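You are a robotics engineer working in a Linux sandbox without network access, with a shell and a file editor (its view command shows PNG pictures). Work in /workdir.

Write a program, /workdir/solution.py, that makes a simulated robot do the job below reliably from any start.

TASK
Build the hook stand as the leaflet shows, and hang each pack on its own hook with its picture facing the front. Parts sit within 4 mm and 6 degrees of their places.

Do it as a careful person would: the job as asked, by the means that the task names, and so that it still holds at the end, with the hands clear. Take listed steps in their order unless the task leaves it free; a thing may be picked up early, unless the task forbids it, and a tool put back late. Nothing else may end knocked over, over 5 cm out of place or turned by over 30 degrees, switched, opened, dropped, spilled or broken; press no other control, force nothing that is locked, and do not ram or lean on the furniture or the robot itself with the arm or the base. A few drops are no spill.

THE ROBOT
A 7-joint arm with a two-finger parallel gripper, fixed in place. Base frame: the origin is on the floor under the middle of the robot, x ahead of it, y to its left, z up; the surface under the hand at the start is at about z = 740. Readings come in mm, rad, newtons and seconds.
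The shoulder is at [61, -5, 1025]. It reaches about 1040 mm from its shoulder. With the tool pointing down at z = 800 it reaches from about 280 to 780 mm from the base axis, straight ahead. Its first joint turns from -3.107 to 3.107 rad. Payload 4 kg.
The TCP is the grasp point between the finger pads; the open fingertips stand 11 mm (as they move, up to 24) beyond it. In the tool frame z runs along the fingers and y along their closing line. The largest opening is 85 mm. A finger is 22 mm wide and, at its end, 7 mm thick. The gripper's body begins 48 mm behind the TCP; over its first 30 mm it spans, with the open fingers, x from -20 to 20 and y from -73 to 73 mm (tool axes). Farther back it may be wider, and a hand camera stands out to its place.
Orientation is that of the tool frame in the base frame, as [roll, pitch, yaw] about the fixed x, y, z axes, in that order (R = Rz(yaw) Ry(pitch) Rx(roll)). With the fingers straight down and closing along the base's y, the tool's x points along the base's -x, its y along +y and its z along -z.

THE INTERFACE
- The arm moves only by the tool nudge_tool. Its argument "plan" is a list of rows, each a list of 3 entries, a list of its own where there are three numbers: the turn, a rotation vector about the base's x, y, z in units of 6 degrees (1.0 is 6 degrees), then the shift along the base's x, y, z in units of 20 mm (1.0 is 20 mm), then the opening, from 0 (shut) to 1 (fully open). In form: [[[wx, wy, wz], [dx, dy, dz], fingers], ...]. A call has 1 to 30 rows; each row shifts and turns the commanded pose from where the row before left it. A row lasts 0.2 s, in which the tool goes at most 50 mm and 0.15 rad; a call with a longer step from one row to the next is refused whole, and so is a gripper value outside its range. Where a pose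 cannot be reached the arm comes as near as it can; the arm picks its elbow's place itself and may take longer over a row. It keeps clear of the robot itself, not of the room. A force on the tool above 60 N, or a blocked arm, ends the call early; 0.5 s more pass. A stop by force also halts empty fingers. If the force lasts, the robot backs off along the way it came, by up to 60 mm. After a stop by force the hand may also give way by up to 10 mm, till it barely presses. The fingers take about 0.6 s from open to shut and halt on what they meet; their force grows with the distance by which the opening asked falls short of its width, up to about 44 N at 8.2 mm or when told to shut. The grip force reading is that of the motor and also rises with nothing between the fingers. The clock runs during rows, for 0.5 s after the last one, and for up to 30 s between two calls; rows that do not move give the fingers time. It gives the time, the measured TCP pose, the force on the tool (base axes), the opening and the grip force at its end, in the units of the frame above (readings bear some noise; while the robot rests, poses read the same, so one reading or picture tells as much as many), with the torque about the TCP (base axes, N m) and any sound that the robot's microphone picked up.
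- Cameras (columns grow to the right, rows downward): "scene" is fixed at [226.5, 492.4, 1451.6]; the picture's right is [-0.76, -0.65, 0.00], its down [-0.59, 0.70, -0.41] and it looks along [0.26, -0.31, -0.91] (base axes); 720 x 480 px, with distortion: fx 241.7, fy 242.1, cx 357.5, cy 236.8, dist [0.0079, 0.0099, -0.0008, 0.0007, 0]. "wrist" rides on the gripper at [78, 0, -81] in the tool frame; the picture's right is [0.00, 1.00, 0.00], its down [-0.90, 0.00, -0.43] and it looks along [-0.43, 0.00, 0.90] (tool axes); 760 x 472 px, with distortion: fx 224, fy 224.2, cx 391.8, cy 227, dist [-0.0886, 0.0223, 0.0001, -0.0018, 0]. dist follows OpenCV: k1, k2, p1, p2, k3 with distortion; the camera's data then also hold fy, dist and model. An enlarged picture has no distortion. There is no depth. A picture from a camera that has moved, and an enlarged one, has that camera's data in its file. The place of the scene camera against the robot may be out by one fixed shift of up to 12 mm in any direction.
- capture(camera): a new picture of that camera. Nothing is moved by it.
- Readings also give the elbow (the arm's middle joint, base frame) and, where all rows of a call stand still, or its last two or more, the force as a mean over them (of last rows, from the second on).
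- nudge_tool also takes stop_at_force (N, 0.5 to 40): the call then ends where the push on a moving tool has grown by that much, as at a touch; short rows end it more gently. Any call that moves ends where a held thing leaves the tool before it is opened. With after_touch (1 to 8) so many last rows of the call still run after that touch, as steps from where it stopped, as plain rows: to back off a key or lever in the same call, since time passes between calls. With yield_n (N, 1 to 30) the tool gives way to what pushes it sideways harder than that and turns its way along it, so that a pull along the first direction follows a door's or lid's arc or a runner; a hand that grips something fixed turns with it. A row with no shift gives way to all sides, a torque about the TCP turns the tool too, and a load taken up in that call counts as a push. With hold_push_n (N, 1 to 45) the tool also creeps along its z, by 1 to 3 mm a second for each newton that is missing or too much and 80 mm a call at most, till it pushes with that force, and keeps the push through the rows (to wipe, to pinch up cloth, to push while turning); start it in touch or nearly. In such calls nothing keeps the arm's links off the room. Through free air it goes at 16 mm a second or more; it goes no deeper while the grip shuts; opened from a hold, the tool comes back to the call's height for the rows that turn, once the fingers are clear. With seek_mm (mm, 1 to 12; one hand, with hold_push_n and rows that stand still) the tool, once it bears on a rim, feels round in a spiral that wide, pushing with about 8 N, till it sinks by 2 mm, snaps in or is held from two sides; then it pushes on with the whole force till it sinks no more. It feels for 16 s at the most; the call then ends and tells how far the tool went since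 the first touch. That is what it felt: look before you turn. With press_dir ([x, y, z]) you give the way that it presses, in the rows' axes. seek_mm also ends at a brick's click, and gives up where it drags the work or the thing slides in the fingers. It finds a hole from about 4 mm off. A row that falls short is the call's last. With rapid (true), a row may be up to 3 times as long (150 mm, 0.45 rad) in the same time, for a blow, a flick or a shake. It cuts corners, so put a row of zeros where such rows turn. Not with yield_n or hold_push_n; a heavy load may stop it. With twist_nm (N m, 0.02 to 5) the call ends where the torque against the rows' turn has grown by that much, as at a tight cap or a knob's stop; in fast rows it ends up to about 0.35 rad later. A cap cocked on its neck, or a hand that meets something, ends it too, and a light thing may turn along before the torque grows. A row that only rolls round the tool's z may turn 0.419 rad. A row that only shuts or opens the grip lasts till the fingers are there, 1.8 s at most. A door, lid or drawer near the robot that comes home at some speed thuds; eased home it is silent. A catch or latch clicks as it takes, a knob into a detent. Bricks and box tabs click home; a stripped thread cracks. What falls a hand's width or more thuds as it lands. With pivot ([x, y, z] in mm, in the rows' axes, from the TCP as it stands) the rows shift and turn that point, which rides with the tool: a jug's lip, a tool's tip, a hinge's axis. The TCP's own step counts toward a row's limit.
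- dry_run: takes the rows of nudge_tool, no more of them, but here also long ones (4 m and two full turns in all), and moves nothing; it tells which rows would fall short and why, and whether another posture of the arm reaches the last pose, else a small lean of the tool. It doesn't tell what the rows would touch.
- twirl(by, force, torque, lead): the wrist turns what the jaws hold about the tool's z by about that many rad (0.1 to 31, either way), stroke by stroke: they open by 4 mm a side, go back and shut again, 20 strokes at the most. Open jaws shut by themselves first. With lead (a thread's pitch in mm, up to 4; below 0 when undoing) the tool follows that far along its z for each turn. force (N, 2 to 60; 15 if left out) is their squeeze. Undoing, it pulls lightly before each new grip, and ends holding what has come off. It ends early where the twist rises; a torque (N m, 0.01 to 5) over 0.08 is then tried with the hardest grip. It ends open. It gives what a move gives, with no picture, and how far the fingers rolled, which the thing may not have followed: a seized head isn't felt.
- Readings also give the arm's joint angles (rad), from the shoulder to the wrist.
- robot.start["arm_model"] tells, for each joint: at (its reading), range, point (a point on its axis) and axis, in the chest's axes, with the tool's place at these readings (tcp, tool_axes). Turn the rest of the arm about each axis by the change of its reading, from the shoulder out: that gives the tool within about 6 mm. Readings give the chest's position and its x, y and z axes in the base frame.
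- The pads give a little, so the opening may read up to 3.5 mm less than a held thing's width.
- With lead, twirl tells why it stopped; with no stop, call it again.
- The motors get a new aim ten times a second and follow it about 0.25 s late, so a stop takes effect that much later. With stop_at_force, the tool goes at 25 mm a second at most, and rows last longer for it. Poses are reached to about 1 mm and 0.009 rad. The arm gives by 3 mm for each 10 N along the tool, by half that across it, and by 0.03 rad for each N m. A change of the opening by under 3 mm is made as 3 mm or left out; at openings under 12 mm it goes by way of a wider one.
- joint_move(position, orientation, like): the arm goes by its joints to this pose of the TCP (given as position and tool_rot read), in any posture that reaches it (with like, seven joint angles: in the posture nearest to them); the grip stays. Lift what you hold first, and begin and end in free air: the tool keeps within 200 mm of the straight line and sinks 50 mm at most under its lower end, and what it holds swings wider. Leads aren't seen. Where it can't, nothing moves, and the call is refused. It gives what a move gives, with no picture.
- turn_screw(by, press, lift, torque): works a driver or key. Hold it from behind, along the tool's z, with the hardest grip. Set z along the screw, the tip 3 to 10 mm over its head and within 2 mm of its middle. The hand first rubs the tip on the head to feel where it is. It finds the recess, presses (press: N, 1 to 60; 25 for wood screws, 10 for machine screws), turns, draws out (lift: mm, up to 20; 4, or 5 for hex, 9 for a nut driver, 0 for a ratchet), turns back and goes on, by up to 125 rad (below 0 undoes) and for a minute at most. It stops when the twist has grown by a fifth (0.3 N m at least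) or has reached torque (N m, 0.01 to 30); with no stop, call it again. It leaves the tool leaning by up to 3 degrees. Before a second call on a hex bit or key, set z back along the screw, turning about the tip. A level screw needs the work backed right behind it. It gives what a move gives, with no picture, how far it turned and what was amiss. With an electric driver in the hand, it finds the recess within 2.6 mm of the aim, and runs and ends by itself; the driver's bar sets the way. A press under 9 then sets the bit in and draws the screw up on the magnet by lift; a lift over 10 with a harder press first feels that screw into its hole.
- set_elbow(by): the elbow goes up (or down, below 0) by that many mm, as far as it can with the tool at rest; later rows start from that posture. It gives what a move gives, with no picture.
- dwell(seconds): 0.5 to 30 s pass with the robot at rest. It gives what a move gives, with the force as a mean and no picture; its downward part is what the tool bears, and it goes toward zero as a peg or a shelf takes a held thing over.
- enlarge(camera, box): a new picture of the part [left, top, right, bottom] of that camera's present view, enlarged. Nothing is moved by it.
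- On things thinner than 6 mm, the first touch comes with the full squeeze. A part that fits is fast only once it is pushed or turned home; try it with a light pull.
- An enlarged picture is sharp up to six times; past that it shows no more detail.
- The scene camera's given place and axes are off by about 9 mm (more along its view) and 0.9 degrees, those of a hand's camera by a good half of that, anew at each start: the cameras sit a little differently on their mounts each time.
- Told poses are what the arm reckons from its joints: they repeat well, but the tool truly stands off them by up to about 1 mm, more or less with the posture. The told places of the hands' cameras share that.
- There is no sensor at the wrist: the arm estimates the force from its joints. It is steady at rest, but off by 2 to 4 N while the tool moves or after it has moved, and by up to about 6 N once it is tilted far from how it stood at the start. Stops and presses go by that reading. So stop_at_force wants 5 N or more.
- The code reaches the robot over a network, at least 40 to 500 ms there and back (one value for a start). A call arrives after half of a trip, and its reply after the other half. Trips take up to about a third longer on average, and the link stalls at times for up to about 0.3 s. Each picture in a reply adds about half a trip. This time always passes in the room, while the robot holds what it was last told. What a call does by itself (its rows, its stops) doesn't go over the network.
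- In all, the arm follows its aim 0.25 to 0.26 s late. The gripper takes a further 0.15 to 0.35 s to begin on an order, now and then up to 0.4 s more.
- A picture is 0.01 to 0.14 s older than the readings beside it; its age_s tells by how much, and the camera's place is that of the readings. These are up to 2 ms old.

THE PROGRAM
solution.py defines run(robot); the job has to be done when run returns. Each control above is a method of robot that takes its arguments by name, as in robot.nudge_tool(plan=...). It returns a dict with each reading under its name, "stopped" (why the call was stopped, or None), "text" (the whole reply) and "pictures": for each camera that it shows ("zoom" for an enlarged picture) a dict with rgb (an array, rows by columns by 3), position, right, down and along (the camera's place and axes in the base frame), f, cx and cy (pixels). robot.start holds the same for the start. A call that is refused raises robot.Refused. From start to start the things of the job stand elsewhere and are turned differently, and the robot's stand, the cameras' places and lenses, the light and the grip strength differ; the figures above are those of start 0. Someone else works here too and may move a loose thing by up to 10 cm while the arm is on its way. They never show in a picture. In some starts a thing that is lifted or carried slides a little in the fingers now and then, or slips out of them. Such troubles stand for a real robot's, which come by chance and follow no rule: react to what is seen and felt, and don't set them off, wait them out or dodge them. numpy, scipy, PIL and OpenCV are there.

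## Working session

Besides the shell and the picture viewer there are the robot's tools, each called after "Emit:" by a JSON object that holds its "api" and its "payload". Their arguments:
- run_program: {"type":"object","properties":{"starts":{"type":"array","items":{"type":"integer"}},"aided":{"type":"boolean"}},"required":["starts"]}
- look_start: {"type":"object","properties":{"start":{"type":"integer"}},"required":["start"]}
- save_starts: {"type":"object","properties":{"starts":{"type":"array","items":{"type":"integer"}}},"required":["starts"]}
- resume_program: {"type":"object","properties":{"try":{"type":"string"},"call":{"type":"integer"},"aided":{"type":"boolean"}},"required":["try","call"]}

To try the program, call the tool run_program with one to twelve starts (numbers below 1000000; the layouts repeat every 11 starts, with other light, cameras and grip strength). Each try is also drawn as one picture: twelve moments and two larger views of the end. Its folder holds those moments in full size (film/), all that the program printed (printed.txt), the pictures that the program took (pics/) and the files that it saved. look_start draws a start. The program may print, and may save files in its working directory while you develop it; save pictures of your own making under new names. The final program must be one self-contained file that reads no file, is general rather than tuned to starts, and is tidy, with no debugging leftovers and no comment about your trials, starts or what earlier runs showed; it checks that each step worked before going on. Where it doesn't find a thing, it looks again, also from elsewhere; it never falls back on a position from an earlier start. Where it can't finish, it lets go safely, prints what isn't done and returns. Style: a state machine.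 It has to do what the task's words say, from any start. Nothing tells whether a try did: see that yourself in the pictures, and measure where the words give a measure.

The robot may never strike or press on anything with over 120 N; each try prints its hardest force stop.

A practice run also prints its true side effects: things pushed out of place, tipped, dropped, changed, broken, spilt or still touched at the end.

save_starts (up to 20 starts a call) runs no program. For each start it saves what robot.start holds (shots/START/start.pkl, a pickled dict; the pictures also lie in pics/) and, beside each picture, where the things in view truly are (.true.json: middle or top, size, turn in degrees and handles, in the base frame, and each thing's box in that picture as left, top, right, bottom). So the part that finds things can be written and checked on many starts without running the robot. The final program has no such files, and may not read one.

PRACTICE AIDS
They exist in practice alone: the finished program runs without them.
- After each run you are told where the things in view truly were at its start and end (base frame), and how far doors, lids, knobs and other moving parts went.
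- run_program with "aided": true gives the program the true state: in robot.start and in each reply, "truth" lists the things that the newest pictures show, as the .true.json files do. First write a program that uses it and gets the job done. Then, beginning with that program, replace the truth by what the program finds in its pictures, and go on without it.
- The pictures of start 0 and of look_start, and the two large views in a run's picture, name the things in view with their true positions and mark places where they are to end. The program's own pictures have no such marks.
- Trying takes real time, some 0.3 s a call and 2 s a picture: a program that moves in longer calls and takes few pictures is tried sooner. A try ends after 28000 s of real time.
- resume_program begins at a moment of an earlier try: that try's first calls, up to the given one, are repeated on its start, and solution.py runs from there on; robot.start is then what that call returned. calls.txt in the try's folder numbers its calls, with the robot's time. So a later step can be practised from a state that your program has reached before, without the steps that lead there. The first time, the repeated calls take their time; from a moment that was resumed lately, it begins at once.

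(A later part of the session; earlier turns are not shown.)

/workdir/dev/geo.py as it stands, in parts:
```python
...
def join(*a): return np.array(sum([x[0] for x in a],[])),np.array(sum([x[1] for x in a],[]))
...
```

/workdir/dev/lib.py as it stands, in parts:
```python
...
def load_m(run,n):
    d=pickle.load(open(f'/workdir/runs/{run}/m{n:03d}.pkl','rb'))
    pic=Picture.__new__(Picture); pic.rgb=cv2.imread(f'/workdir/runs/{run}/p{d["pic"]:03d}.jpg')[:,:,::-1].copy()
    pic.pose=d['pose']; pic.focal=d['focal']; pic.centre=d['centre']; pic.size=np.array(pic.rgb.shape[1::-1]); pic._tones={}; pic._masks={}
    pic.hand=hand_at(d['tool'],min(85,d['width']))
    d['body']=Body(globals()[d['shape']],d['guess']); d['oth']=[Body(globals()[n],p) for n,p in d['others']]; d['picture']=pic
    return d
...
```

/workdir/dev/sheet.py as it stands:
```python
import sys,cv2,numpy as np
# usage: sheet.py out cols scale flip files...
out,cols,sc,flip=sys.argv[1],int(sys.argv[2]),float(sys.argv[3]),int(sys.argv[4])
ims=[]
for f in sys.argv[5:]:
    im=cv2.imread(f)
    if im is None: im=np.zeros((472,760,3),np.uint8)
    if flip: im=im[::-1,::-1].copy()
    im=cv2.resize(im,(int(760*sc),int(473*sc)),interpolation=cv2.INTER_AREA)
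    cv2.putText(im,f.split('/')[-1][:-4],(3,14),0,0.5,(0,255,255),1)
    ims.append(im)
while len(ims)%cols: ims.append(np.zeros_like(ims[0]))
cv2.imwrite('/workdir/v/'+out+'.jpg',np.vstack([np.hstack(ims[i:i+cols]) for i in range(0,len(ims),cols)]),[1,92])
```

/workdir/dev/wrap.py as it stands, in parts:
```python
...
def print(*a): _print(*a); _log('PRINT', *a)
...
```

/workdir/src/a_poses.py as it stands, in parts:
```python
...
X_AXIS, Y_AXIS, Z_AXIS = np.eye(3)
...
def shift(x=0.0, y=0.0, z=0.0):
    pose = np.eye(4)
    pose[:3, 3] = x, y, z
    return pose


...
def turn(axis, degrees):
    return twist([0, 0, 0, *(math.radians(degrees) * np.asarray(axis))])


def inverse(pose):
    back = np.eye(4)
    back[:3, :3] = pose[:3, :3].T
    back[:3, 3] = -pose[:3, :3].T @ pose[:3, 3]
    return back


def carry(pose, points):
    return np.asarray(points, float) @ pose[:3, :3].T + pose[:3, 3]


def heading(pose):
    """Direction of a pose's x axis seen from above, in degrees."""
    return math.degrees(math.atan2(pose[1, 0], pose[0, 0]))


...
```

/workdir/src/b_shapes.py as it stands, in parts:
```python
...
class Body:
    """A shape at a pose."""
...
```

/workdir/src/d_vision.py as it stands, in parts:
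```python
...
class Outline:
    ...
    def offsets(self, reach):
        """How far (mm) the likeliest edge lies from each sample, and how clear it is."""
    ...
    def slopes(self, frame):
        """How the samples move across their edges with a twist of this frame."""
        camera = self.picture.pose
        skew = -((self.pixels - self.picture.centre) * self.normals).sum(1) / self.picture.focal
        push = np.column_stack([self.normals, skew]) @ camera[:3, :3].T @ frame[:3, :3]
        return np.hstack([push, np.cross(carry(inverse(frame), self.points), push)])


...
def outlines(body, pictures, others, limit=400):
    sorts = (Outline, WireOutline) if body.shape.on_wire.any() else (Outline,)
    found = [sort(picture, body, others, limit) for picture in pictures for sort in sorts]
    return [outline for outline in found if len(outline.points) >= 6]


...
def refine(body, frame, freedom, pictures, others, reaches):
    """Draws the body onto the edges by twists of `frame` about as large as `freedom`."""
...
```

```bash
cd /workdir; sed -n '/^APPROACH crossbar/,/does not go in/p' runs/011_start0/log.txt | cut -c1-170 | head -70
```

```text
APPROACH crossbar
   #60 t142 nudge n30 gNone p[160.3 411.7 959.3] F[-0.6 -0.3  0.5] w30.8 f0.2 dq0.01 e63 
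   #61 t144 nudge n3 gNone p[153.4 408.3 958.6] F[0.4 0.3 1.3] w30.8 f0.1 dq0.03 e48 
 m22 foot r0.77 v915 f412 d[0.1 2.2 0. ] [-0.   0.  -0.1] at[269.8 478.8 761. ]
 m23 crossbar r0.99 v907 f412 d[ 0.3 -0.7  0. ] [-0.  -0.   0.1] at[168.3 376.4 752.5]
   #63 t147 nudge n8 gNone p[153.5 408.7 837. ] F[ 0.1 -0.7  0.4] w30.8 f0.2 dq0.03 e46 
 m24 crossbar r0.59 v822 f284 d[-5.9  6.1  0. ] [ 0.  -0.   0.2] at[164.6 368.1 752.5]
   TRUE crossbar [184.0, 324.0, 752.0] -66.0 0 [740.0, 765.0] [254.0, 24.0, 25.0]
GRIP crossbar
   #65 t149 nudge n3 gNone p[149.8 400.7 812.6] F[-1.2 -0.7  2.7] w30.8 f0.0 dq0.03 e36 
   #66 t152 nudge n8 g12 p[150.3 401.2 767.1] F[-0.2 -0.1  2.1] w30.8 f0.0 dq0.04 e22 
   #67 t154 nudge n2 gNone p[150.3 401.1 767.3] F[-0.7 -0.6  2.3] w8.0 f43.8 dq0.04 e22 
   #68 t156 nudge n5 g25 p[149.7 401.2 787.5] F[-1.8 -1.2 -0.9] w8.0 f43.6 dq0.01 e28 
CARRY crossbar
   #69 t163 nudge n30 gNone p[275.4 470.2 965.4] F[-1.2 -0.4  0. ] w8.0 f44.1 dq0.56 e86 
   #70 t166 nudge n9 gNone p[318.2 481.3 962.4] F[-0.7 -0.1 -0.8] w8.0 f43.4 dq0.73 e81 
 m25 foot r0.99 v673 f412 d[-0.1  0.3  0. ] [ 0. -0. -0.] at[268.4 477.5 761. ]
   #72 t168 nudge n4 gNone p[318.4 481.  940.9] F[-0.1  0.4 -0.6] w8.0 f43.9 dq0.72 e88 
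INSERT crossbar
 m26 crossbar r0.88 v469 f238 d[-1.8 -1.2 -5.4] [-0.5  1.7 -0. ] at[289.3 504.6 920.5]
 m27 foot r0.99 v926 f358 d[-0.2 -0.  -0. ] [-0. -0. -0.] at[268.1 477.3 761. ]
   #75 t171 nudge n3 gNone p[319.3 481.1 947.2] F[0.1 0.6 0.4] w8.0 f44.1 dq0.71 e85 
   #76 t173 nudge n9 g14 p[319.  481.4 914.4] F[-0.3  0.2  3.5] w8.0 f43.7 dq0.72 e95 
 m28 crossbar r0.82 v439 f247 d[-1.1  0.2  7.4] [-0.3 -0.2  0.3] at[289.6 505.7 901. ]
   #78 t177 nudge n9 gNone p[319.2 481.5 946.9] F[-0.5  0.2 -0.7] w8.0 f43.4 dq0.73 e85 
PRINT INSERT: the crossbar did not go home
INSERT crossbar
 m29 crossbar r0.84 v439 f238 d[-3.8 -0.1 -1.5] [ 0.   1.1 -0.1] at[287.2 507.8 931.2]
 m30 foot r0.94 v712 f356 d[0.  0.1 0. ] [ 0. -0.  0.] at[268.2 477.3 761. ]
   #81 t179 nudge n3 gNone p[322.3 477.9 942.5] F[-0.1  0.  -1.5] w8.0 f43.7 dq0.72 e88 
   #82 t182 nudge n9 g14 p[322.6 478.3 907.7] F[1.1 0.5 5.8] w8.0 f43.9 dq0.71 e93 
 m31 crossbar r0.82 v422 f243 d[ 2.1 -0.2  2.5] [-0.   2.7  0.3] at[292.6 502.9 894.7]
   #84 t186 nudge n9 gNone p[322.  477.8 941.3] F[ 0.2  1.7 -0.8] w8.0 f43.8 dq0.71 e88 
PRINT INSERT: the crossbar did not go home
INSERT crossbar
 m32 crossbar r0.86 v446 f220 d[ 1.9  0.3 -0.8] [ 0.   1.7 -0.3] at[294.1 501.  926.6]
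 m33 foot r0.98 v694 f351 d[0.1 0.1 0. ] [ 0. -0. -0.] at[268.3 477.4 761. ]
   #87 t188 nudge n4 gNone p[317.9 481.8 942.3] F[-0.3  1.5 -0.6] w8.0 f44.0 dq0.68 e84 
   #88 t191 nudge n9 g14 p[317.7 482.4 909.7] F[-0.9  2.1  5. ] w8.0 f43.9 dq0.67 e95 
 m34 crossbar r0.84 v430 f223 d[ 0.4 -0.   3.6] [-0.2  3.1  0.2] at[291.5 504.4 896.6]
   #90 t195 nudge n9 gNone p[318.  481.5 942.9] F[ 0.   0.5 -1.5] w8.0 f43.7 dq0.67 e83 
PRINT INSERT: the crossbar did not go home
INSERT crossbar
 m35 crossbar r0.84 v451 f212 d[-0.6 -0.4 -1.2] [ 0.1  0.6 -0. ] at[291.3 503.3 927.7]
 m36 foot r0.98 v613 f360 d[ 0.2  0.1 -0. ] [-0. -0. -0.] at[268.4 477.3 761. ]
   #93 t197 nudge n3 gNone p[317.2 483.4 943. ] F[-0.3  1.3 -0.5] w8.0 f44.0 dq0.64 e79 
   #94 t200 nudge n9 g14 p[316.9 483.4 909.7] F[-0.6  0.   3.7] w8.0 f43.9 dq0.63 e91 
 m37 crossbar r0.80 v432 f212 d[1.3 0.2 3.3] [-0.2  3.6  0.2] at[292.6 503.6 896.3]
   #96 t203 nudge n9 gNone p[317.  483.3 942.2] F[-1.1  0.7 -2.2] w8.0 f43.8 dq0.63 e80 
PRINT INSERT: the crossbar did not go home
INSERT crossbar
 m38 crossbar r0.84 v437 f212 d[ 3.3  0.  -1.1] [ 0.   3.6 -0.1] at[296.  500.7 926.8]
 m39 foot r0.99 v586 f370 d[ 0.1 -0.  -0. ] [ 0. -0.  0.] at[268.5 477.2 761. ]
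   #99 t206 nudge n4 gNone p[309.8 488.4 943.5] F[-1.7  0.5 -2.1] w8.0 f44.3 dq0.58 e70 
   #100 t209 nudge n9 g14 p[310.4 488.6 911.7] F[0.2 0.5 4.7] w8.0 f44.2 dq0.60 e82 
 m40 crossbar r0.86 v360 f212 d[ 2.6 -0.3  3. ] [-0.1  7.9  0.2] at[294.  501.9 896.3]
   #102 t212 nudge n9 gNone p[310.2 487.5 943.7] F[-1.1  0.1 -1.8] w8.0 f43.7 dq0.60 e72 
PRINT INSERT: the crossbar did not go home
INSERT crossbar
 m41 crossbar r0.86 v380 f212 d[ 3.5  0.4 -3.9] [-0.1  2.7 -0. ] at[297.  498.6 923.5]
 m42 foot r0.98 v539 f388 d[-0.3  0.   0. ] [ 0. -0.  0.] at[268.3 477.4 761. ]
   #105 t216 nudge n5 gNone p[301.2 496.2 948.3] F[-1.8  1.4 -1.8] w8.0 f43.6 dq0.52 e54 
   #106 t218 nudge n9 g14 p[301.5 496.3 915.7] F[-0.9  0.   3. ] w8.0 f43.6 dq0.51 e64 
 m43 crossbar r0.82 v304 f212 d[ 3.  -0.8  6.2] [-0.6  6.6  0.2] at[294.1 501.7 898.9]
   #108 t222 nudge n9 gNone p[300.8 496.5 948.1] F[ 0.1  0.  -2. ] w8.0 f43.3 dq0.51 e54 
PRINT INSERT: the crossbar does not go in
```

```bash
cd /workdir; sed -n '/^INSERT post 2/,$p' runs/011_start10/log.txt | cut -c1-170 | head -120
```

```text
INSERT post 2
 m15 post 2 r0.80 v213 f691 d[-2.3  0.4  5.7] [ 0.4 -1.5 -0.1] at[433.3 443.2 875.2]
 m16 foot r0.81 v783 f412 d[-0.3  1.   0. ] [ 0.  -0.  -0.1] at[325.8 492.4 761. ]
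   #57 t133 nudge n3 gNone p[437.9 439.2 931.2] F[ 0.4  2.5 -1.1] w14.8 f36.9 dq0.45 e81 
   #58 t135 nudge n11 g14 p[436.4 441.1 898.7] F[-2.2  2.7  0.2] w14.8 f36.7 dq0.44 e90 stopped in row 8: the force on the tool changed by as much as was asked; the comma
 m17 post 2 r0.80 v176 f681 d[1.5 0.1 0.9] [ 0.2 -2.  -0. ] at[434.7 442.8 837.9]
   #60 t138 nudge n9 gNone p[436.5 436.2 920.7] F[ -2.5   2.2 -15.8] w15.1 f36.5 dq0.44 e82 
PRINT INSERT: the post 2 did not go home
INSERT post 2
 m18 post 2 r0.82 v176 f699 d[3.8 0.6 0.7] [ 0.5 -5.2 -0.3] at[437.7 435.  860.7]
 m19 foot r0.56 v784 f405 d[ 1.8 -2.4  0. ] [-0.  -0.  -0.7] at[325.6 489.3 761. ]
   #63 t141 nudge n4 gNone p[439.2 432.9 933.2] F[ -1.9   4.1 -15.9] w15.1 f36.3 dq0.50 e78 
   #64 t143 nudge n12 g14 p[441.7 433.1 938.6] F[ 0.   1.1 -1.2] w15.1 f36.7 dq0.51 e78 stopped in row 3: the force on the tool changed by as much as was asked; the comma
 m20 post 2 r0.99 v153 f768 d[ 9.1 -0.1 -8.7] [-0.7 -5.5  0. ] at[444.  431.8 870.1]
   #66 t145 nudge n5 gNone p[437.5 435.  926.7] F[-0.9 -0.3  3.6] w15.1 f36.8 dq0.50 e81 
PRINT INSERT: the post 2 did not go home
INSERT post 2
 m21 post 2 r1.00 v150 f909 d[ 0.5  0.2 -0.6] [-0.1 -0.1 -0.2] at[440.7 432.9 857.7]
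 m22 foot r0.60 v893 f386 d[1.  2.3 0. ] [ 0.  -0.  -0.2] at[327.9 490.4 761. ]
   #69 t148 nudge n4 gNone p[437.8 435.3 935.1] F[-0.3  1.1 -0.4] w15.1 f36.8 dq0.55 e77 
   #70 t151 nudge n11 g14 p[438.2 434.9 895.5] F[-0.8  1.3  6.1] w15.1 f37.4 dq0.54 e89 
 m23 post 2 r1.00 v119 f909 d[-1.   0.1 -0.7] [-0.2  0.7  0.1] at[435.7 438.6 825.8]
RELEASE post 2
   #72 t154 nudge n2 gNone p[438.1 434.8 895.5] F[ 0.3  2.1 -0.4] w36.7 f0.1 dq0.55 e90 
   #73 t157 nudge n10 gNone p[450.9 423.8 959.8] F[-0.8  1.1  0. ] w36.7 f0.1 dq0.56 e70 
VERIFY post 2
 m24 post 2 r0.95 v109 f1335 d[-0.4  0.  -0.1] [ 0.1 -0.1  0.2] at[435.9 438.4 826.9]
   TRUE square post [435.0, 438.0, 826.0] 48.0 0 [751.0, 901.0] [15.0, 15.0, 150.0]
CHOOSE post 2
  plan crossbar slot 0 lean 0 cost 0.0 open 30.5/30.5
APPROACH crossbar
   #75 t164 nudge n30 gNone p[206.7 390.6 958.8] F[-0.8  0.8  0.8] w30.8 f0.1 dq0.13 e82 
 m25 foot r0.57 v1104 f412 d[ 4.9  0.8 -0. ] [-0.   0.   0.1] at[332.  487.6 761. ]
 m26 crossbar r0.99 v730 f412 d[-0.5  0.6 -0. ] [ 0. -0. -0.] at[207.5 389.8 752.5]
   #77 t168 nudge n8 gNone p[207.7 390.7 837.5] F[ 0.2  0.9 -0.3] w30.8 f0.1 dq0.11 e46 
 m27 crossbar r0.99 v848 f289 d[-0.2  0.8  0. ] [0. 0. 0.] at[207.2 389.8 752.5]
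   TRUE crossbar [205.0, 389.0, 752.0] 151.0 0 [740.0, 765.0] [254.0, 24.0, 25.0]
GRIP crossbar
   #79 t170 nudge n3 gNone p[206.9 389.5 812. ] F[-0.6  2.6 -0.5] w30.8 f0.1 dq0.10 e38 
   #80 t173 nudge n8 g12 p[207.  389.9 767.6] F[-0.4  1.7  1.1] w30.8 f0.0 dq0.11 e24 
   #81 t174 nudge n2 gNone p[207.  390.  767.8] F[0.  2.6 1.9] w7.9 f36.7 dq0.11 e24 
   #82 t176 nudge n5 g25 p[207.1 389.3 787.6] F[-0.5  1.9 -0.5] w7.9 f37.2 dq0.10 e30 
CARRY crossbar
   #83 t183 nudge n30 gNone p[348.3 510.8 963.6] F[-0.5  0.4 -3. ] w7.9 f36.9 dq0.45 e70 
   #84 t184 nudge n3 gNone p[355.1 514.2 962.3] F[ 1.7  0.4 -2.9] w7.9 f37.1 dq0.47 e69 
 m28 foot r0.72 v694 f412 d[ 5.9 -1.4 -0. ] [ 0.   0.  -0.2] at[335.4 482.6 761. ]
   #86 t187 nudge n4 gNone p[354.8 514.7 940.6] F[-0.5  0.8 -2. ] w7.9 f36.6 dq0.47 e76 
INSERT crossbar
 m29 crossbar r0.94 v451 f224 d[ 1.2  0.7 -6.9] [-0.2 -0.5 -0.3] at[356.1 514.6 918.7]
 m30 foot r0.84 v765 f408 d[9.8 0.4 0. ] [-0.  -0.   0.1] at[342.9 476.2 761. ]
   #89 t190 nudge n4 gNone p[364.7 502.6 947.4] F[ 1.2  1.5 -1.4] w7.9 f36.7 dq0.48 e76 
   #90 t192 nudge n9 g14 p[364.  504.8 928. ] F[ 0.   0.7 -1.8] w7.9 f36.7 dq0.47 e83 stopped in row 7: the force on the tool changed by as much as was asked; the command
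 m31 crossbar r0.94 v462 f228 d[ 0.6  0.2 -1.5] [-0.2 -3.4  0.1] at[365.5 505.2 904.7]
   #92 t195 nudge n7 gNone p[365.6 503.2 947.3] F[-1.5  1.7 -1.8] w7.9 f37.0 dq0.48 e76 
PRINT INSERT: the crossbar did not go home
INSERT crossbar
 m32 crossbar r0.95 v447 f224 d[ 0.4 -0.2  2.6] [-0.1 -1.  -0. ] at[366.6 503.5 926.6]
 m33 foot r0.84 v796 f410 d[ 1.2 -0.1 -0. ] [0. 0. 0.] at[343.7 475.4 761. ]
   #95 t198 nudge n4 gNone p[367.6 500.4 946.1] F[ 0.3  1.7 -1.1] w7.9 f36.8 dq0.51 e80 
   #96 t200 nudge n9 g14 p[367.3 502.  928.9] F[-0.7  1.2 -1.1] w7.9 f37.4 dq0.51 e85 stopped in row 6: the force on the tool changed by as much as was asked; the command
 m34 crossbar r0.97 v534 f220 d[0.8 0.1 0.1] [-0.  -3.8  0. ] at[367.5 503.4 908.2]
   #98 t202 nudge n6 gNone p[366.4 499.2 946.1] F[-0.5  1.1 -1.3] w7.9 f36.3 dq0.52 e79 
PRINT INSERT: the crossbar did not go home
INSERT crossbar
 m35 crossbar r0.96 v637 f214 d[ 0.1 -0.2  0.3] [-0.1 -0.   0. ] at[366.1 500.5 925.7]
 m36 foot r0.81 v776 f420 d[-1.4 -0.2 -0. ] [-0. -0. -0.] at[342.6 476.2 761. ]
   #101 t205 nudge n3 gNone p[366.6 499.2 945.6] F[-0.4  1.5 -1.8] w7.9 f36.8 dq0.55 e82 
   #102 t207 nudge n9 g14 p[366.3 501.4 927.6] F[-0.1  2.5  0.2] w7.9 f36.9 dq0.54 e88 stopped in row 6: the force on the tool changed by as much as was asked; the comman
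 m37 crossbar r0.96 v648 f214 d[ 0.8  0.2 -2.4] [-0.1 -3.7 -0. ] at[365.5 503.9 904.9]
   #104 t210 nudge n7 gNone p[366.6 499.4 945.2] F[-0.9  2.3 -3.5] w7.9 f36.5 dq0.56 e83 
PRINT INSERT: the crossbar did not go home
INSERT crossbar
 m38 crossbar r0.97 v650 f213 d[-0.  -0.2  0.3] [-0.   0.1 -0. ] at[365.4 501.8 922.9]
 m39 foot r0.78 v773 f423 d[-0.2  0.   0. ] [-0. -0.  0.] at[342.5 476.3 761. ]
   #107 t212 nudge n3 gNone p[367.3 498.1 947.5] F[ 0.   1.6 -1.1] w7.9 f36.4 dq0.58 e83 
   #108 t215 nudge n9 g14 p[367.6 501.4 927.4] F[-0.7  1.4 -0.8] w7.9 f37.1 dq0.57 e90 stopped in row 7: the force on the tool changed by as much as was asked; the comman
 m40 crossbar r0.98 v655 f213 d[ 0.6  0.2 -2.7] [-0.1 -2.4 -0. ] at[366.  504.9 902.5]
   #110 t218 nudge n7 gNone p[368.  499.9 947.4] F[-1.   4.5 -2.7] w7.9 f36.3 dq0.58 e84 
PRINT INSERT: the crossbar did not go home
INSERT crossbar
 m41 crossbar r0.97 v639 f217 d[0.4 0.3 2.1] [ 0.1 -0.6  0. ] at[366.5 503.5 924.6]
 m42 foot r0.82 v709 f432 d[ 0.4  0.3 -0. ] [ 0.  0. -0.] at[343.  476.3 761. ]
   #113 t220 nudge n3 gNone p[368.9 498.4 947.7] F[-0.5  0.8 -0.8] w7.9 f36.9 dq0.60 e84 
   #114 t223 nudge n9 g14 p[368.  501.4 926.4] F[-0.1  1.4 -0.2] w7.9 f36.7 dq0.60 e92 stopped in row 7: the force on the tool changed by as much as was asked; the comman
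 m43 crossbar r0.98 v644 f213 d[ 0.2 -0.3 -2.1] [-0.1 -1.8  0. ] at[365.7 505.7 901.6]
   #116 t226 nudge n7 gNone p[368.7 498.3 947.9] F[-2.   3.5 -1. ] w7.9 f37.0 dq0.61 e84 
PRINT INSERT: the crossbar did not go home
INSERT crossbar
 m44 crossbar r0.97 v646 f216 d[ 0.2 -0.2  1.1] [ 0.  -0.4 -0.1] at[365.9 502.5 924.2]
 m45 foot r0.95 v703 f436 d[-0.1 -0.2 -0. ] [-0.  0.  0.] at[342.7 476.2 761. ]
   #119 t228 nudge n3 gNone p[370.3 497.6 949.3] F[1.6 1.5 0.4] w7.9 f37.3 dq0.62 e84 
   #120 t231 nudge n9 g14 p[368.5 500.2 926.2] F[0.1 1.9 1. ] w7.9 f36.6 dq0.62 e91 stopped in row 7: the force on the tool changed by as much as was asked; the commanded
 m46 crossbar r0.98 v635 f214 d[0.6 0.5 0.8] [-0.1 -2.5  0.2] at[365.7 505.2 903.4]
   #122 t234 nudge n7 gNone p[369.2 498.3 948.4] F[-1.1  0.3 -1.8] w7.9 f37.2 dq0.63 e85 
PRINT INSERT: the crossbar does not go in
SURVEY crossbar
   #123 t238 nudge n17 gNone p[  96.5  439.  1270.1] F[ 0.9  1.1 -1.3] w7.9 f36.9 dq0.45 e12 
   #125 t241 nudge n8 gNone p[ 284.4  378.1 1270.4] F[ 0.7  2.5 -2. ] w7.9 f36.1 dq0.29 e11 
   #127 t244 nudge n9 gNone p[ 435.8  228.1 1270.3] F[-0.2  1.6 -2. ] w7.9 f36.7 dq0.11 e11 
   TRUE crossbar [437.0, 229.0, 1250.0] -149.0 12 [1213.0, 1288.0] [254.0, 24.0, 25.0]
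   [('foot', [343.0, 476.0, 761.0], -43), ('hook block', [475.0, 235.0, 763.0], -134), ('crossbar', [439.0, 228.0, 1247.0], -149), ('blue pack', [144.0, 579.0, 792.0], 16
CHOOSE crossbar
  plan crossbar slot None lean 20 cost 0.0 open 0/30.5
CARRY crossbar
   #129 t251 nudge n18 gNone p[264.7 357.4 970.2] F[ 0.9  0.9 -1.8] w7.9 f36.7 dq0.04 e86 
 m47 foot r0.92 v607 f412 d[ 1.1  1.3 -0. ] [-0.   0.   0.2] at[344.5 476.4 761. ]
 m48 hook block r0.94 v744 f412 d[ 0.6 -0.3  0. ] [-0.  -0.  -0.1] at[474.  235.1 762.5]
   #131 t254 nudge n10 gNone p[264.3 357.4 800.4] F[ 0.   2.7 -1.7] w7.9 f37.0 dq0.03 e52 
INSERT crossbar
 m49 crossbar r0.88 v597 f212 d[-1.2 -2.5 -1.9] [-0.1 -0.2 -0.1] at[271.3 354.1 776. ]
   #133 t256 nudge n3 gNone p[262.2 356.2 801.5] F[-1.   3.  -2.7] w7.9 f36.8 dq0.04 e53 
   #134 t259 nudge n8 g14 p[262.1 356.  776. ] F[ 0.4 -0.2 -0.7] w7.9 f37.0 dq0.06 e45 
 m50 crossbar r0.96 v596 f215 d[-0.   0.5  0.1] [ 0.2  0.2 -0.2] at[269.  352.4 751.7]
RELEASE crossbar
   #136 t261 nudge n2 gNone p[262.1 356.  776. ] F[ 0.6 -0.6  0.6] w30.4 f0.1 dq0.06 e45 
   #137 t264 nudge n10 gNone p[241.9 369.3 841.8] F[ 0.4  1.5 -2.7] w30.4 f0.1 dq0.02 e66 
VERIFY crossbar
 m51 crossbar r0.99 v905 f297 d[0.9 0.1 0. ] [ 0. -0.  0.] at[268.4 352.9 752.5]
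   TRUE crossbar [267.0, 353.0, 752.0] 149.0 0 [740.0, 765.0] [254.0, 24.0, 25.0]
CHOOSE crossbar
```

```bash
cd /workdir; grep -v "^   #" runs/011_start5/log.txt | grep -v "f412 " | grep -v "^GRIP\|^CARRY\|^RELEASE\|^CHOOSE\|^VERIFY\|^APPROACH" | cut -c1-130 | sed -n '5,140p'; echo; cat runs/011_start6/log.txt | cut -c1-160 | head -8; grep -m3 "stopped\|short" runs/011_start0/log.txt | cut -c1-400; grep -B3 -m1 "SURVEY: stopped" runs/011_start0/log.txt | cut -c1-400; ls -la --time-style=full-iso runs/011_start*/log.txt runs/011_start*/m001.pkl | cut -c30-
```

```text
   [('foot', [337.0, 556.0, 761.0], -58), ('hook block', [440.0, 306.0, 762.0], -112), ('crossbar', [176.0, 436.0, 752.0], 132), (
  cpu 8.1
  plan post 1 slot 1 lean 0 cost 0.0 open 37/37
 m3 post 1 r0.98 v164 f968 d[-0.7 -1.   1.2] [ 0.1 -0.8  0. ] at[463.3 366.  824.2]
   TRUE square post [465.0, 365.0, 823.0] -22.0 0 [748.0, 898.0] [15.0, 15.0, 150.0]
INSERT post 1
 m6 post 1 r0.76 v215 f655 d[-4.8 -0.1  6. ] [-0.2 -0.9  0.5] at[425.  480.9 875.4]
 m7 foot r0.91 v769 f403 d[-0.4 -0.8 -0. ] [ 0.  -0.  -0.1] at[335.9 555.7 761. ]
 m8 post 1 r0.82 v168 f638 d[ 0.8 -0.2  0.7] [-0.4 -2.5  0.2] at[425.7 477.7 834.8]
PRINT INSERT: the post 1 did not go home
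INSERT post 1
 m9 post 1 r0.76 v202 f668 d[-2.1  0.2 -0.6] [0.3 2.  0.4] at[426.4 478.  870.4]
 m10 foot r0.96 v766 f405 d[-0.2 -0.1  0. ] [-0. -0. -0.] at[335.8 555.8 761. ]
 m11 post 1 r0.79 v179 f647 d[ 1.6 -0.2  1.1] [-0.1 -2.2  0.5] at[425.6 477.3 842.5]
PRINT INSERT: the post 1 did not go home
INSERT post 1
 m12 post 1 r0.79 v210 f668 d[-2.2 -0.1 -0.7] [0.1 2.5 0.4] at[426.8 474.8 873.3]
 m13 foot r0.92 v784 f408 d[ 0.5 -1.3 -0. ] [ 0.  -0.  -0.6] at[334.9 554.7 761. ]
 m14 post 1 r0.88 v176 f643 d[ 6.2 -0.1 -4.4] [ 0.5 -1.1  0.4] at[426.1 471.3 838.7]
PRINT INSERT: the post 1 did not go home
INSERT post 1
 m15 post 1 r0.96 v197 f667 d[-2.7 -0.2 -2. ] [ 0.2  4.6 -0.4] at[427.3 469.5 865.4]
 m16 foot r0.92 v767 f405 d[ 0.4 -0.4 -0. ] [-0.  -0.  -0.4] at[334.8 554.2 761. ]
 m17 post 1 r0.92 v156 f635 d[-0.4  0.2 -0.3] [-0.1  0.5 -0.4] at[423.6 474.3 827.3]
 m18 post 1 r0.97 v171 f901 d[-0.3  0.   1.1] [ 0.  -0.6 -0.9] at[423.6 473.7 828.1]
   TRUE square post [425.0, 473.0, 827.0] 30.0 0 [752.0, 902.0] [15.0, 15.0, 150.0]
  plan post 2 slot 0 lean 10 cost 10.0 open 37/37
 m21 post 2 r0.99 v183 f814 d[-0.4 -0.7  0.5] [-0.  -1.  -0.4] at[481.4 410.  823.5]
   TRUE square post [482.0, 409.0, 823.0] -22.0 0 [748.0, 898.0] [15.0, 15.0, 150.0]
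INSERT post 2
 m25 post 2 r0.95 v231 f571 d[-1.5  0.  -0.9] [ 0.2  0.9 -0. ] at[304.5 670.2 868.3]
 m26 foot r0.97 v1353 f473 d[ 1.2  0.  -0. ] [-0.   0.   0.1] at[335.4 553.1 761. ]
 m27 post 2 r0.93 v204 f572 d[-0.3  0.1 -0.3] [ 0.1  0.7 -0.4] at[305.9 669.4 826.8]
 m28 post 2 r0.97 v185 f796 d[ 0.1 -0.8  1.1] [0.3 0.1 0.5] at[305.7 669.3 828.1]
   TRUE square post [307.0, 670.0, 827.0] 121.0 0 [752.0, 902.0] [15.0, 15.0, 150.0]
  plan crossbar slot 0 lean 0 cost 0.0 open 30.5/30.5
 m31 crossbar r0.99 v662 f281 d[-0.9 -1.  -0. ] [ 0. -0.  0.] at[177.3 436.3 752.5]
   TRUE crossbar [177.0, 436.0, 752.0] -48.0 0 [740.0, 765.0] [254.0, 24.0, 25.0]
INSERT crossbar
 m34 crossbar r0.89 v455 f218 d[-2.3 -0.7 -0.2] [ 0.4 -1.   0. ] at[362.4 573.1 925.1]
 m35 foot r0.85 v819 f391 d[ 0.1 -0.   0. ] [ 0.   0.  -0.1] at[335.4 553.  761. ]
 m36 crossbar r0.81 v488 f217 d[-0.7 -0.3 -4.3] [ 0.1  1.4 -0. ] at[365.  571.5 889.5]
PRINT INSERT: the crossbar did not go home
INSERT crossbar
 m37 crossbar r0.86 v490 f223 d[ 0.2 -0.  -2.5] [ 0.  1. -0.] at[364.6 571.  918.7]
 m38 foot r0.84 v826 f391 d[0.2 0.1 0. ] [ 0. -0.  0.] at[335.6 552.8 761. ]
 m39 crossbar r0.83 v493 f226 d[-0.4  0.1  0.3] [-0.1  0.2  0. ] at[365.4 571.4 890.8]
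 m40 crossbar r0.97 v665 f282 d[-1.7  0.1 -0.3] [-0.5 -0.3 -0.4] at[364.2 572.5 894.2]
   TRUE crossbar [366.0, 572.0, 894.0] 121.0 0 [882.0, 907.0] [254.0, 24.0, 25.0]
  plan hook 3 slot 2 lean 0 cost 0.0 open 36/36
 m42 hook 3 r0.89 v269 f1210 d[-1.1  0.4 -0.1] [-0.8 -0.6 -0. ] at[389.8 215.2 772.3]
   TRUE loop hook [389.0, 214.0, 771.0] -112.0 1 [754.0, 788.0] [26.0, 76.0, 32.0]
INSERT hook 3
 m44 hook 3 r0.85 v266 f891 d[ 0.5 -0.9 -1.7] [ 0.1 -0.3  0.1] at[372.5 492.8 926.4]
 m45 crossbar r0.99 v352 f288 d[-0.6 -0.1  0. ] [ 0. -0.  0.] at[363.8 572.9 894.2]
 m46 hook 3 r0.85 v209 f907 d[ 0.1 -0.2 -0.3] [-0.   0.  -0.1] at[374.5 495.9 888.3]
 m47 hook 3 r0.88 v261 f1218 d[-0.4  0.2 -0. ] [ 1.   0.1 -0.4] at[374.8 496.3 889.7]
   TRUE loop hook [375.0, 495.0, 888.0] -59.0 2 [870.0, 906.0] [26.0, 76.0, 32.0]
  plan hook 2 slot 1 lean 0 cost 0.0 open 36/36
 m49 hook 2 r0.88 v257 f1209 d[-1.4 -0.3 -0.1] [-0.7 -1.3 -0.2] at[411.  269.4 772.3]
   TRUE loop hook [411.0, 268.0, 771.0] -112.0 1 [754.0, 788.0] [26.0, 76.0, 32.0]
INSERT hook 2
 m52 hook 2 r0.85 v268 f891 d[ 1.2 -0.8 -1.3] [ 0.3  0.4 -0. ] at[335.5 555.1 926.3]
 m53 crossbar r0.95 v522 f249 d[ 0.3  0.1 -0. ] [ 0.  -0.   0.1] at[364.  572.7 894.2]
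 m54 hook 2 r0.83 v211 f906 d[-0.4 -0.1  0.2] [-0.1  0.2 -0.1] at[338.  557.2 888.9]
 m55 hook 2 r0.87 v285 f1218 d[-0.5 -0.1 -0. ] [ 1.2  0.2 -0.3] at[337.9 557.9 889.3]
   TRUE loop hook [339.0, 557.0, 888.0] -59.0 2 [870.0, 906.0] [26.0, 76.0, 32.0]
  plan hook 1 slot 0 lean 10 cost 10.0 open 36/36
 m57 hook 1 r0.93 v277 f1177 d[ 1.5 -0.5 -0. ] [-0.  -0.1 -0. ] at[431.6 320.7 772. ]
   TRUE loop hook [431.0, 322.0, 771.0] -113.0 1 [754.0, 788.0] [26.0, 76.0, 32.0]
INSERT hook 1
 m60 hook 1 r0.89 v288 f891 d[-0.5  0.3 -1.3] [-0.1 -1.  -0.3] at[299.  618.5 926.9]
 m61 crossbar r0.95 v436 f213 d[0.  1.5 0. ] [-0.   0.  -0.2] at[365.3 573.5 894.2]
 m62 hook 1 r0.93 v209 f902 d[ 0.4  0.5 -0.1] [0.2 1.2 0. ] at[302.9 620.3 888.9]
 m63 hook 1 r0.86 v278 f1177 d[ 1.6 -0.7 -0. ] [ 0.1 -0.1  1.7] at[303.4 617.4 889.5]
   TRUE loop hook [302.0, 619.0, 887.0] -59.0 4 [868.0, 906.0] [26.0, 76.0, 32.0]
 m64 blue pack r0.66 v312 f683 d[-0.5 -1.4 -0. ] [0. 0. 1.] at[154.5 567.  792. ]
 facing blue pack 0.1863742025961455
  plan blue pack slot 0 lean 0 cost 0.0 open 68/68
 m69 blue pack r0.89 v284 f902 d[-0.7 -0.5 -0. ] [-0.   0.  -0.1] at[153.7 566.8 792. ]
 facing blue pack 0.7758422522742064
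   TRUE bag clip pack [155.0, 566.0, 792.0] -17.0 0 [740.0, 844.0] [46.0, 22.0, 104.0]
INSERT blue pack
 m72 blue pack r0.90 v370 f562 d[-2.1 -1.6 -1.9] [ 0.7  0.4 -0.1] at[252.7 587.4 844.3]
 m73 hook 1 r0.91 v256 f292 d[-2.3  0.7 -0.1] [ 5.  -0.1 -1.6] at[303.6 621.2 886.8]
 m74 blue pack r0.91 v177 f565 d[ 0.6 -0.6 -1. ] [ 0.6 -0.3  0. ] at[300.8 619.  835. ]
 m75 blue pack r0.78 v205 f901 d[ 1.4  2.1 -2.9] [ 0.3 -0.1  0.2] at[303.7 619.7 832.7]
   TRUE bag clip pack [305.0, 619.0, 836.0] -59.0 1 [784.0, 888.0] [46.0, 22.0, 104.0]
 m76 purple pack r0.95 v331 f675 d[-1.4 -0.3 -0. ] [-0.  -0.   2.3] at[ 78.5 633.5 792. ]
 facing purple pack 0.0
  plan purple pack slot 2 lean 10 cost 13.0 open 68/68
 m79 purple pack r0.89 v297 f1069 d[-1.9  0.8 -0. ] [-0.   0.   0.1] at[ 77.  634.9 792. ]
 facing purple pack 0.8610598910567232
   TRUE drying sachet pack [78.0, 634.0, 792.0] -18.0 0 [740.0, 844.0] [46.0, 22.0, 104.0]
INSERT purple pack
 m83 purple pack r0.84 v322 f633 d[-0.9 -2.2 -3.1] [ 0.8 -0.3 -0. ] at[324.9 468.1 842.9]
 m84 hook 3 r0.83 v254 f314 d[ 0.  -2.3 -0.3] [ 2.8 -0.1  0.6] at[375.2 495.8 888. ]
 m85 purple pack r0.91 v244 f641 d[-0.3  5.3  1.2] [4.5 0.2 0.1] at[373.4 495.  837.8]
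PRINT INSERT: the purple pack did not go home
INSERT purple pack
 m86 purple pack r0.90 v342 f599 d[-0.5 -0.6 -1.4] [ 0.6  0.4 -0. ] at[327.2 466.9 842.7]
 m87 hook 3 r0.87 v251 f330 d[ 0.1  0.8 -0.1] [ 2.3 -0.2 -0. ] at[376.6 496.5 886.8]
 m88 purple pack r0.89 v172 f599 d[-0.1 -0.2 -0.5] [ 0.4 -0.  -0.1] at[374.1 494.8 834.4]
 m89 purple pack r0.74 v167 f960 d[-0.4  6.1 -3.2] [ 1.8  0.2 -0.2] at[378.2 497.6 832.1]
   TRUE drying sachet pack [378.0, 496.0, 836.0] -59.0 1 [784.0, 889.0] [46.0, 22.0, 104.0]
 m90 green pack r0.88 v259 f994 d[ 0.9 -1.2 -0. ] [ 0.  -0.  -1.1] at[180.2 690.7 792. ]
 facing green pack None
 m91 green pack r0.91 v313 f822 d[-0.6  1.8 -0. ] [-0.  -0.  -0.4] at[178.9 689.4 792. ]
 facing green pack 0.7431250571908328
  plan green pack slot 1 lean 0 cost 15.0 open 68/60
 m94 green pack r0.80 v277 f951 d[ 0.5 -2.  -0. ] [ 0.  -0.   0.6] at[180.4 690.7 792. ]
 facing green pack 0.7634231085754037
   TRUE jar label pack [181.0, 690.0, 792.0] 116.0 0 [740.0, 844.0] [46.0, 22.0, 104.0]
INSERT green pack
 m97 green pack r0.96 v309 f632 d[-0.3  0.9 -3.4] [-0.6  0.2 -0.1] at[291.6 531.4 842.5]
 m98 hook 2 r0.88 v184 f602 d[ 1.5 -1.4  0. ] [ 1.3 -0.3  0.3] at[339.2 556.7 888.6]
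 m99 green pack r0.85 v304 f650 d[-0.9  7.7  2.3] [ 8.2  0.4 -0.1] at[335.8 556.3 840.6]
PRINT INSERT: the green pack did not go home
INSERT green pack
 m100 green pack r0.77 v297 f713 d[ 0.1  0.1 -0. ] [0.1 0.1 0.1] at[291.4 528.8 846.3]
 m101 hook 2 r0.83 v192 f603 d[ 0.6 -2.   0. ] [0.2 0.7 0.2] at[337.7 555.3 888.5]
 m102 green pack r0.86 v297 f713 d[ 0.2 -0.6 -1.6] [-1.1 -0.   0. ] at[334.8 554.1 837.2]
 m103 green pack r0.91 v297 f1091 d[-0.7  1.5 -3.1] [ 1.3  0.1 -0.2] at[335.  554.4 834.8]
   TRUE jar label pack [336.0, 555.0, 836.0] -59.0 1 [783.0, 888.0] [46.0, 22.0, 104.0]
REVIEW 
PARK 
PRINT The stand is complete.

FIND_FOOT 
   #1 t2 nudge n6 gNone p[ 145.1  435.8 1130.6] F[ 0.8 -0.3  0.8] w85.3 f0.1 dq0.10 e41 
PRINT FIND_FOOT: it found no way there; nothing moved
FIND_FOOT 
   #2 t4 nudge n3 gNone p[ 145.1  435.8 1130.3] F[ 0.8 -0.3  0.9] w85.3 f0.0 dq0.10 e41 
PRINT FIND_FOOT: it found no way there; nothing moved
FIND_FOOT 
   #3 t5 nudge n3 gNone p[ 145.1  435.8 1130.3] F[ 0.7 -0.2  0.9] w85.3 f0.1 dq0.10 e41 
PRINT SURVEY: stopped on the way
PRINT SURVEY: stopped on the way
PRINT SURVEY: stopped on the way
   #121 t256 nudge n6 gNone p[ 273.4  277.8 1269.6] F[-1.   0.4 -1.3] w8.0 f43.9 dq0.59 e17 
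   #123 t260 nudge n7 gNone p[ 118.7  345.1 1269.9] F[-0.1  1.1 -0.3] w8.0 f44.2 dq1.51 e17 
   #125 t262 nudge n10 gNone p[ -25.3  398.9 1272.8] F[ 0.1  0.1 -1.1] w8.0 f43.2 dq1.47 e13 
PRINT SURVEY: stopped on the way
3 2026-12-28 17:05:01.330451172 +0000 runs/011_start0/log.txt
2 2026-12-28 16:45:02.552798326 +0000 runs/011_start0/m001.pkl
1 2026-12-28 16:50:25.254414220 +0000 runs/011_start10/log.txt
8 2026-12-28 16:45:06.342301857 +0000 runs/011_start10/m001.pkl
1 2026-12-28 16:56:12.674428874 +0000 runs/011_start5/log.txt
2 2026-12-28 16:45:07.717696441 +0000 runs/011_start5/m001.pkl
8 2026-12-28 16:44:05.563339624 +0000 runs/011_start6/log.txt
```

```bash
cd /workdir; python3 dev/sheet.py a 3 0.62 0 runs/011_start5/m0{06,14,25,36,39}.jpg runs/011_start10/m0{15,20}.jpg runs/011_start0/m0{24,26}.jpg
```

```text
(no output)
```

View /workdir/v/a.jpg

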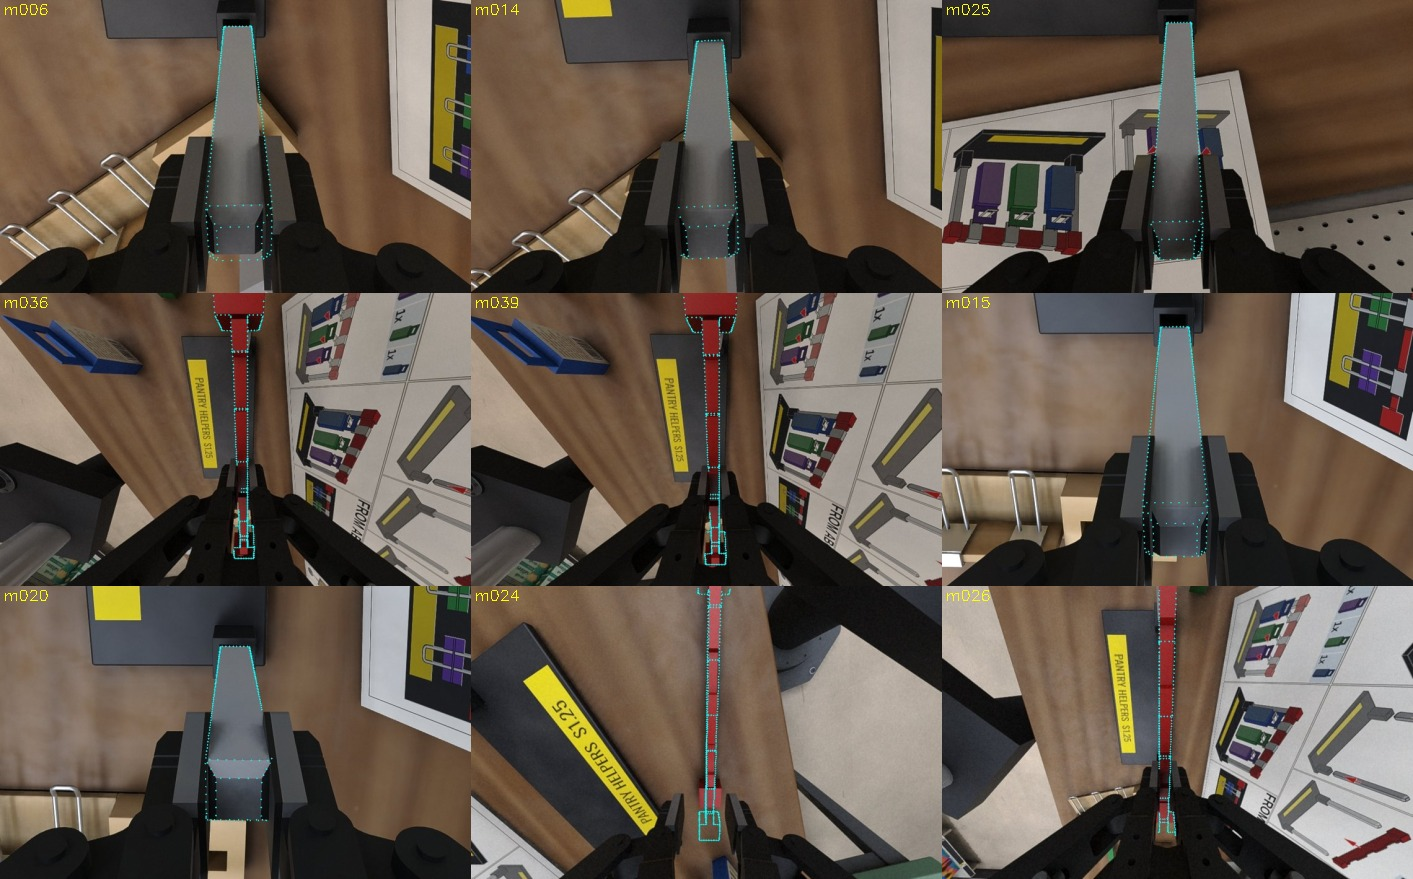

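```bash
cd /workdir; cat > dev/t9.py <<'EOF'
exec(open('/workdir/dev/lib.py').read())
def lines(items, zmid=None, minw=4):
    acc=collections.defaultdict(list)
    for run,n,z in items:
        d=load_m(run,n); b=Body(d['body'].shape,d['found'].copy())
        if z is not None:
            b.pose=shift(*b.pose[:2,3],z)@turn(Z_AXIS,heading(b.pose))
            refine(b,shift(*b.middle),np.array([3,3,0,0,0,0.03]),[d['picture']],d['oth'],(1.5,1,0.7,0.5))
        for o in outlines(b,[d['picture']],d['oth'],4000):
            off,cl=o.offsets(1.2); P=carry(inverse(b.pose),o.points).round(2); S=o.slopes(b.pose)[:,:3]
            idx=[np.argmin(np.linalg.norm(b.shape.points-p,axis=1)) for p in P]; T=np.abs(b.shape.tangents[idx])
            g=collections.defaultdict(list)
            for p,t,s,f,c in zip(P,T,S,off,cl):
                if t.max()>0.99 and c>0.5:
                    k=t.argmax(); key=tuple('*' if i==k else float(p[i]) for i in range(3)); sg=np.sign(s[np.abs(s).argmax()]); g[key].append([f*sg,*(s*sg)])
            for key,v in g.items():
                if len(v)>=minw: v=np.array(v); acc[key].append(f"{np.median(v[:,0]):+.2f}({','.join(f'{x:.1f}' for x in v[:,1:].mean(0))})")
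    for key in sorted(acc,key=str): print(key,' '.join(acc[key]))
if __name__=='__main__':
    lines([('010_start0',25,740),('011_start5',31,740),('011_start10',27,740),('010_start0',33,882),('011_start5',40,882)],minw=3)
EOF
python3 dev/t9.py | cut -c1-170
```

```text
('*', -12.0, 25.0) +0.06(-0.0,1.0,-0.1) +0.19(-0.0,1.0,-0.1) -0.13(-0.0,1.0,-0.1) -0.02(-0.0,1.0,-0.1) +0.06(-0.0,1.0,-0.1)
('*', -4.25, 1.0) +0.07(-0.0,1.0,-0.0)
('*', -4.25, 21.0) +0.43(-0.0,1.0,-0.0) +0.55(0.0,1.0,-0.0) +0.35(-0.0,1.0,-0.0) +0.25(-0.0,1.0,-0.0) +0.11(0.0,1.0,-0.0)
('*', -4.25, 25.0) +0.09(-0.0,1.0,-0.0) +0.11(0.0,1.0,-0.0) +0.07(-0.0,1.0,-0.0) +0.12(-0.0,1.0,-0.0) +0.15(0.0,1.0,-0.1)
('*', 12.0, 0.0) -0.15(-0.0,1.0,0.0)
('*', 12.0, 25.0) +0.04(-0.0,1.0,0.1) -0.06(-0.0,1.0,0.1) -0.20(-0.0,1.0,0.1) -0.05(-0.0,1.0,0.1) +0.10(-0.0,1.0,0.1)
('*', 4.25, 1.0) -0.02(-0.0,1.0,0.0) -0.09(0.0,1.0,0.0)
('*', 4.25, 21.0) -0.29(-0.0,1.0,0.0) -0.25(0.0,1.0,0.0) -0.46(-0.0,1.0,0.0) -0.36(-0.0,1.0,0.0) -0.22(0.0,1.0,0.0)
('*', 4.25, 25.0) -0.06(-0.0,1.0,0.0) -0.15(0.0,1.0,0.0) -0.11(-0.0,1.0,0.0) -0.15(0.0,1.0,0.0) +0.02(0.0,1.0,0.0)
(-103.0, '*', 0.0) +0.42(-0.7,0.0,0.8) -0.16(1.2,-0.0,-0.2) -0.24(1.2,0.0,-0.1) +1.15(-0.6,0.0,0.9) -0.28(1.2,-0.0,-0.2)
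(-103.0, '*', 25.0) +0.23(-0.7,0.0,0.9) -0.20(1.2,-0.0,-0.2) -0.35(1.2,0.0,-0.2) +0.45(-0.6,0.0,0.9) -0.14(1.2,-0.0,-0.2)
(-103.0, -12.0, '*') +0.40(-0.1,1.0,0.0) +0.44(-0.5,0.9,0.0) +0.40(-0.3,1.0,0.0) +0.39(-0.1,1.0,-0.0) +0.59(-0.5,0.9,-0.0)
(-103.0, -4.25, '*') -0.32(-0.2,1.0,0.0) -0.05(-0.0,1.0,0.0) -0.28(-0.0,1.0,0.0)
(-103.0, 12.0, '*') -0.25(0.0,1.0,-0.0) -0.18(0.3,1.0,0.0) -0.39(0.6,0.9,0.0) -0.45(0.0,1.0,-0.0) -0.39(0.3,1.0,-0.0)
(-103.0, 4.25, '*') +0.25(0.0,1.0,0.0) +0.12(0.1,1.0,0.0) +0.24(0.0,1.0,-0.0) +0.15(0.0,1.0,0.0)
(-127.0, '*', 25.0) -0.08(1.3,-0.0,-0.4) +0.46(1.3,0.0,-0.4) +0.42(-0.5,0.0,1.0) +0.08(1.3,-0.0,-0.4)
(-16.0, '*', 21.0) +1.43(0.8,-0.0,-0.6) -0.96(-0.7,0.0,0.7)
(-16.0, '*', 25.0) +0.26(0.8,-0.0,-0.6) -0.10(0.9,-0.0,0.4) -0.27(0.9,-0.0,0.4) +0.20(-0.7,0.0,0.7) -0.11(0.9,-0.0,0.4)
(-56.0, '*', 21.0) +0.29(1.0,-0.0,0.1) +0.11(1.0,-0.0,0.2) +0.15(1.0,-0.0,0.1)
(-56.0, '*', 25.0) +0.82(-0.7,0.0,0.8) -0.24(1.0,-0.0,0.1) -0.47(1.0,0.0,0.2) -0.50(1.0,-0.0,0.1)
(-88.0, '*', 21.0) -1.12(-0.7,0.0,0.8) +0.08(1.1,-0.0,-0.1) +0.13(1.1,0.0,-0.1) -0.58(-0.6,0.0,0.9) -0.23(1.2,-0.0,-0.1)
(-88.0, '*', 25.0) +0.22(-0.7,0.0,0.9) +0.35(1.1,-0.0,-0.1) +0.31(1.1,0.0,-0.1) +0.57(-0.6,0.0,0.9) +0.06(1.2,-0.0,-0.1)
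(103.0, '*', 0.0) +0.58(0.8,0.0,0.8) +0.17(0.7,-0.0,0.7) +0.89(0.7,0.0,0.7)
(103.0, '*', 25.0) +0.12(1.1,-0.0,-0.0) +0.32(0.7,0.0,0.8) -0.18(0.7,-0.0,0.8) +0.16(1.0,0.0,-0.2) +0.02(0.7,0.0,0.8)
(103.0, -12.0, '*') -0.38(1.0,-0.4,0.0) +0.31(0.1,1.0,0.0) +0.14(0.0,1.0,0.0) +0.36(0.1,1.0,-0.0)
(103.0, -4.25, '*') -0.03(0.8,-0.6,0.0) -0.28(0.0,1.0,-0.0) +0.01(0.0,1.0,0.0)
(103.0, 12.0, '*') -0.92(0.9,0.6,-0.0) -0.33(-0.1,1.0,0.0) -0.38(-0.1,1.0,0.0) -0.25(-0.0,1.0,-0.0)
(103.0, 4.25, '*') -0.23(0.1,1.0,-0.0) +0.02(-0.0,1.0,0.0) +0.08(-0.0,1.0,-0.0)
(127.0, '*', -0.0) +0.10(1.2,-0.0,-0.1)
(127.0, '*', 25.0) +0.02(1.2,-0.0,0.1) +0.18(0.7,0.0,0.9) -0.40(0.7,-0.0,0.9) -0.31(1.2,-0.0,-0.1) -0.01(0.7,0.0,0.9)
(127.0, -12.0, '*') -0.12(0.9,-0.7,0.0)
(127.0, 12.0, '*') -0.17(0.8,0.8,-0.0)
(16.0, '*', 21.0) -1.75(0.9,-0.0,0.5)
(16.0, '*', 25.0) -0.34(0.9,-0.0,-0.5) -0.08(0.9,0.0,0.5) -0.35(0.9,0.0,0.5) -0.39(0.9,-0.0,0.5)
(56.0, '*', 21.0) -0.98(1.0,-0.0,-0.3)
(56.0, '*', 25.0) +0.28(1.0,-0.0,-0.3) +0.15(0.8,-0.0,0.7) +0.06(0.9,-0.0,-0.5)
(88.0, '*', 21.0) -1.21(0.7,-0.0,0.8) -1.61(0.7,0.0,0.8) -1.46(0.7,0.0,0.8)
(88.0, '*', 25.0) -0.09(1.0,-0.0,-0.1) +0.03(0.7,0.0,0.8) -0.26(0.7,-0.0,0.8) -0.07(1.0,-0.0,-0.3) -0.08(0.7,0.0,0.8)
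```

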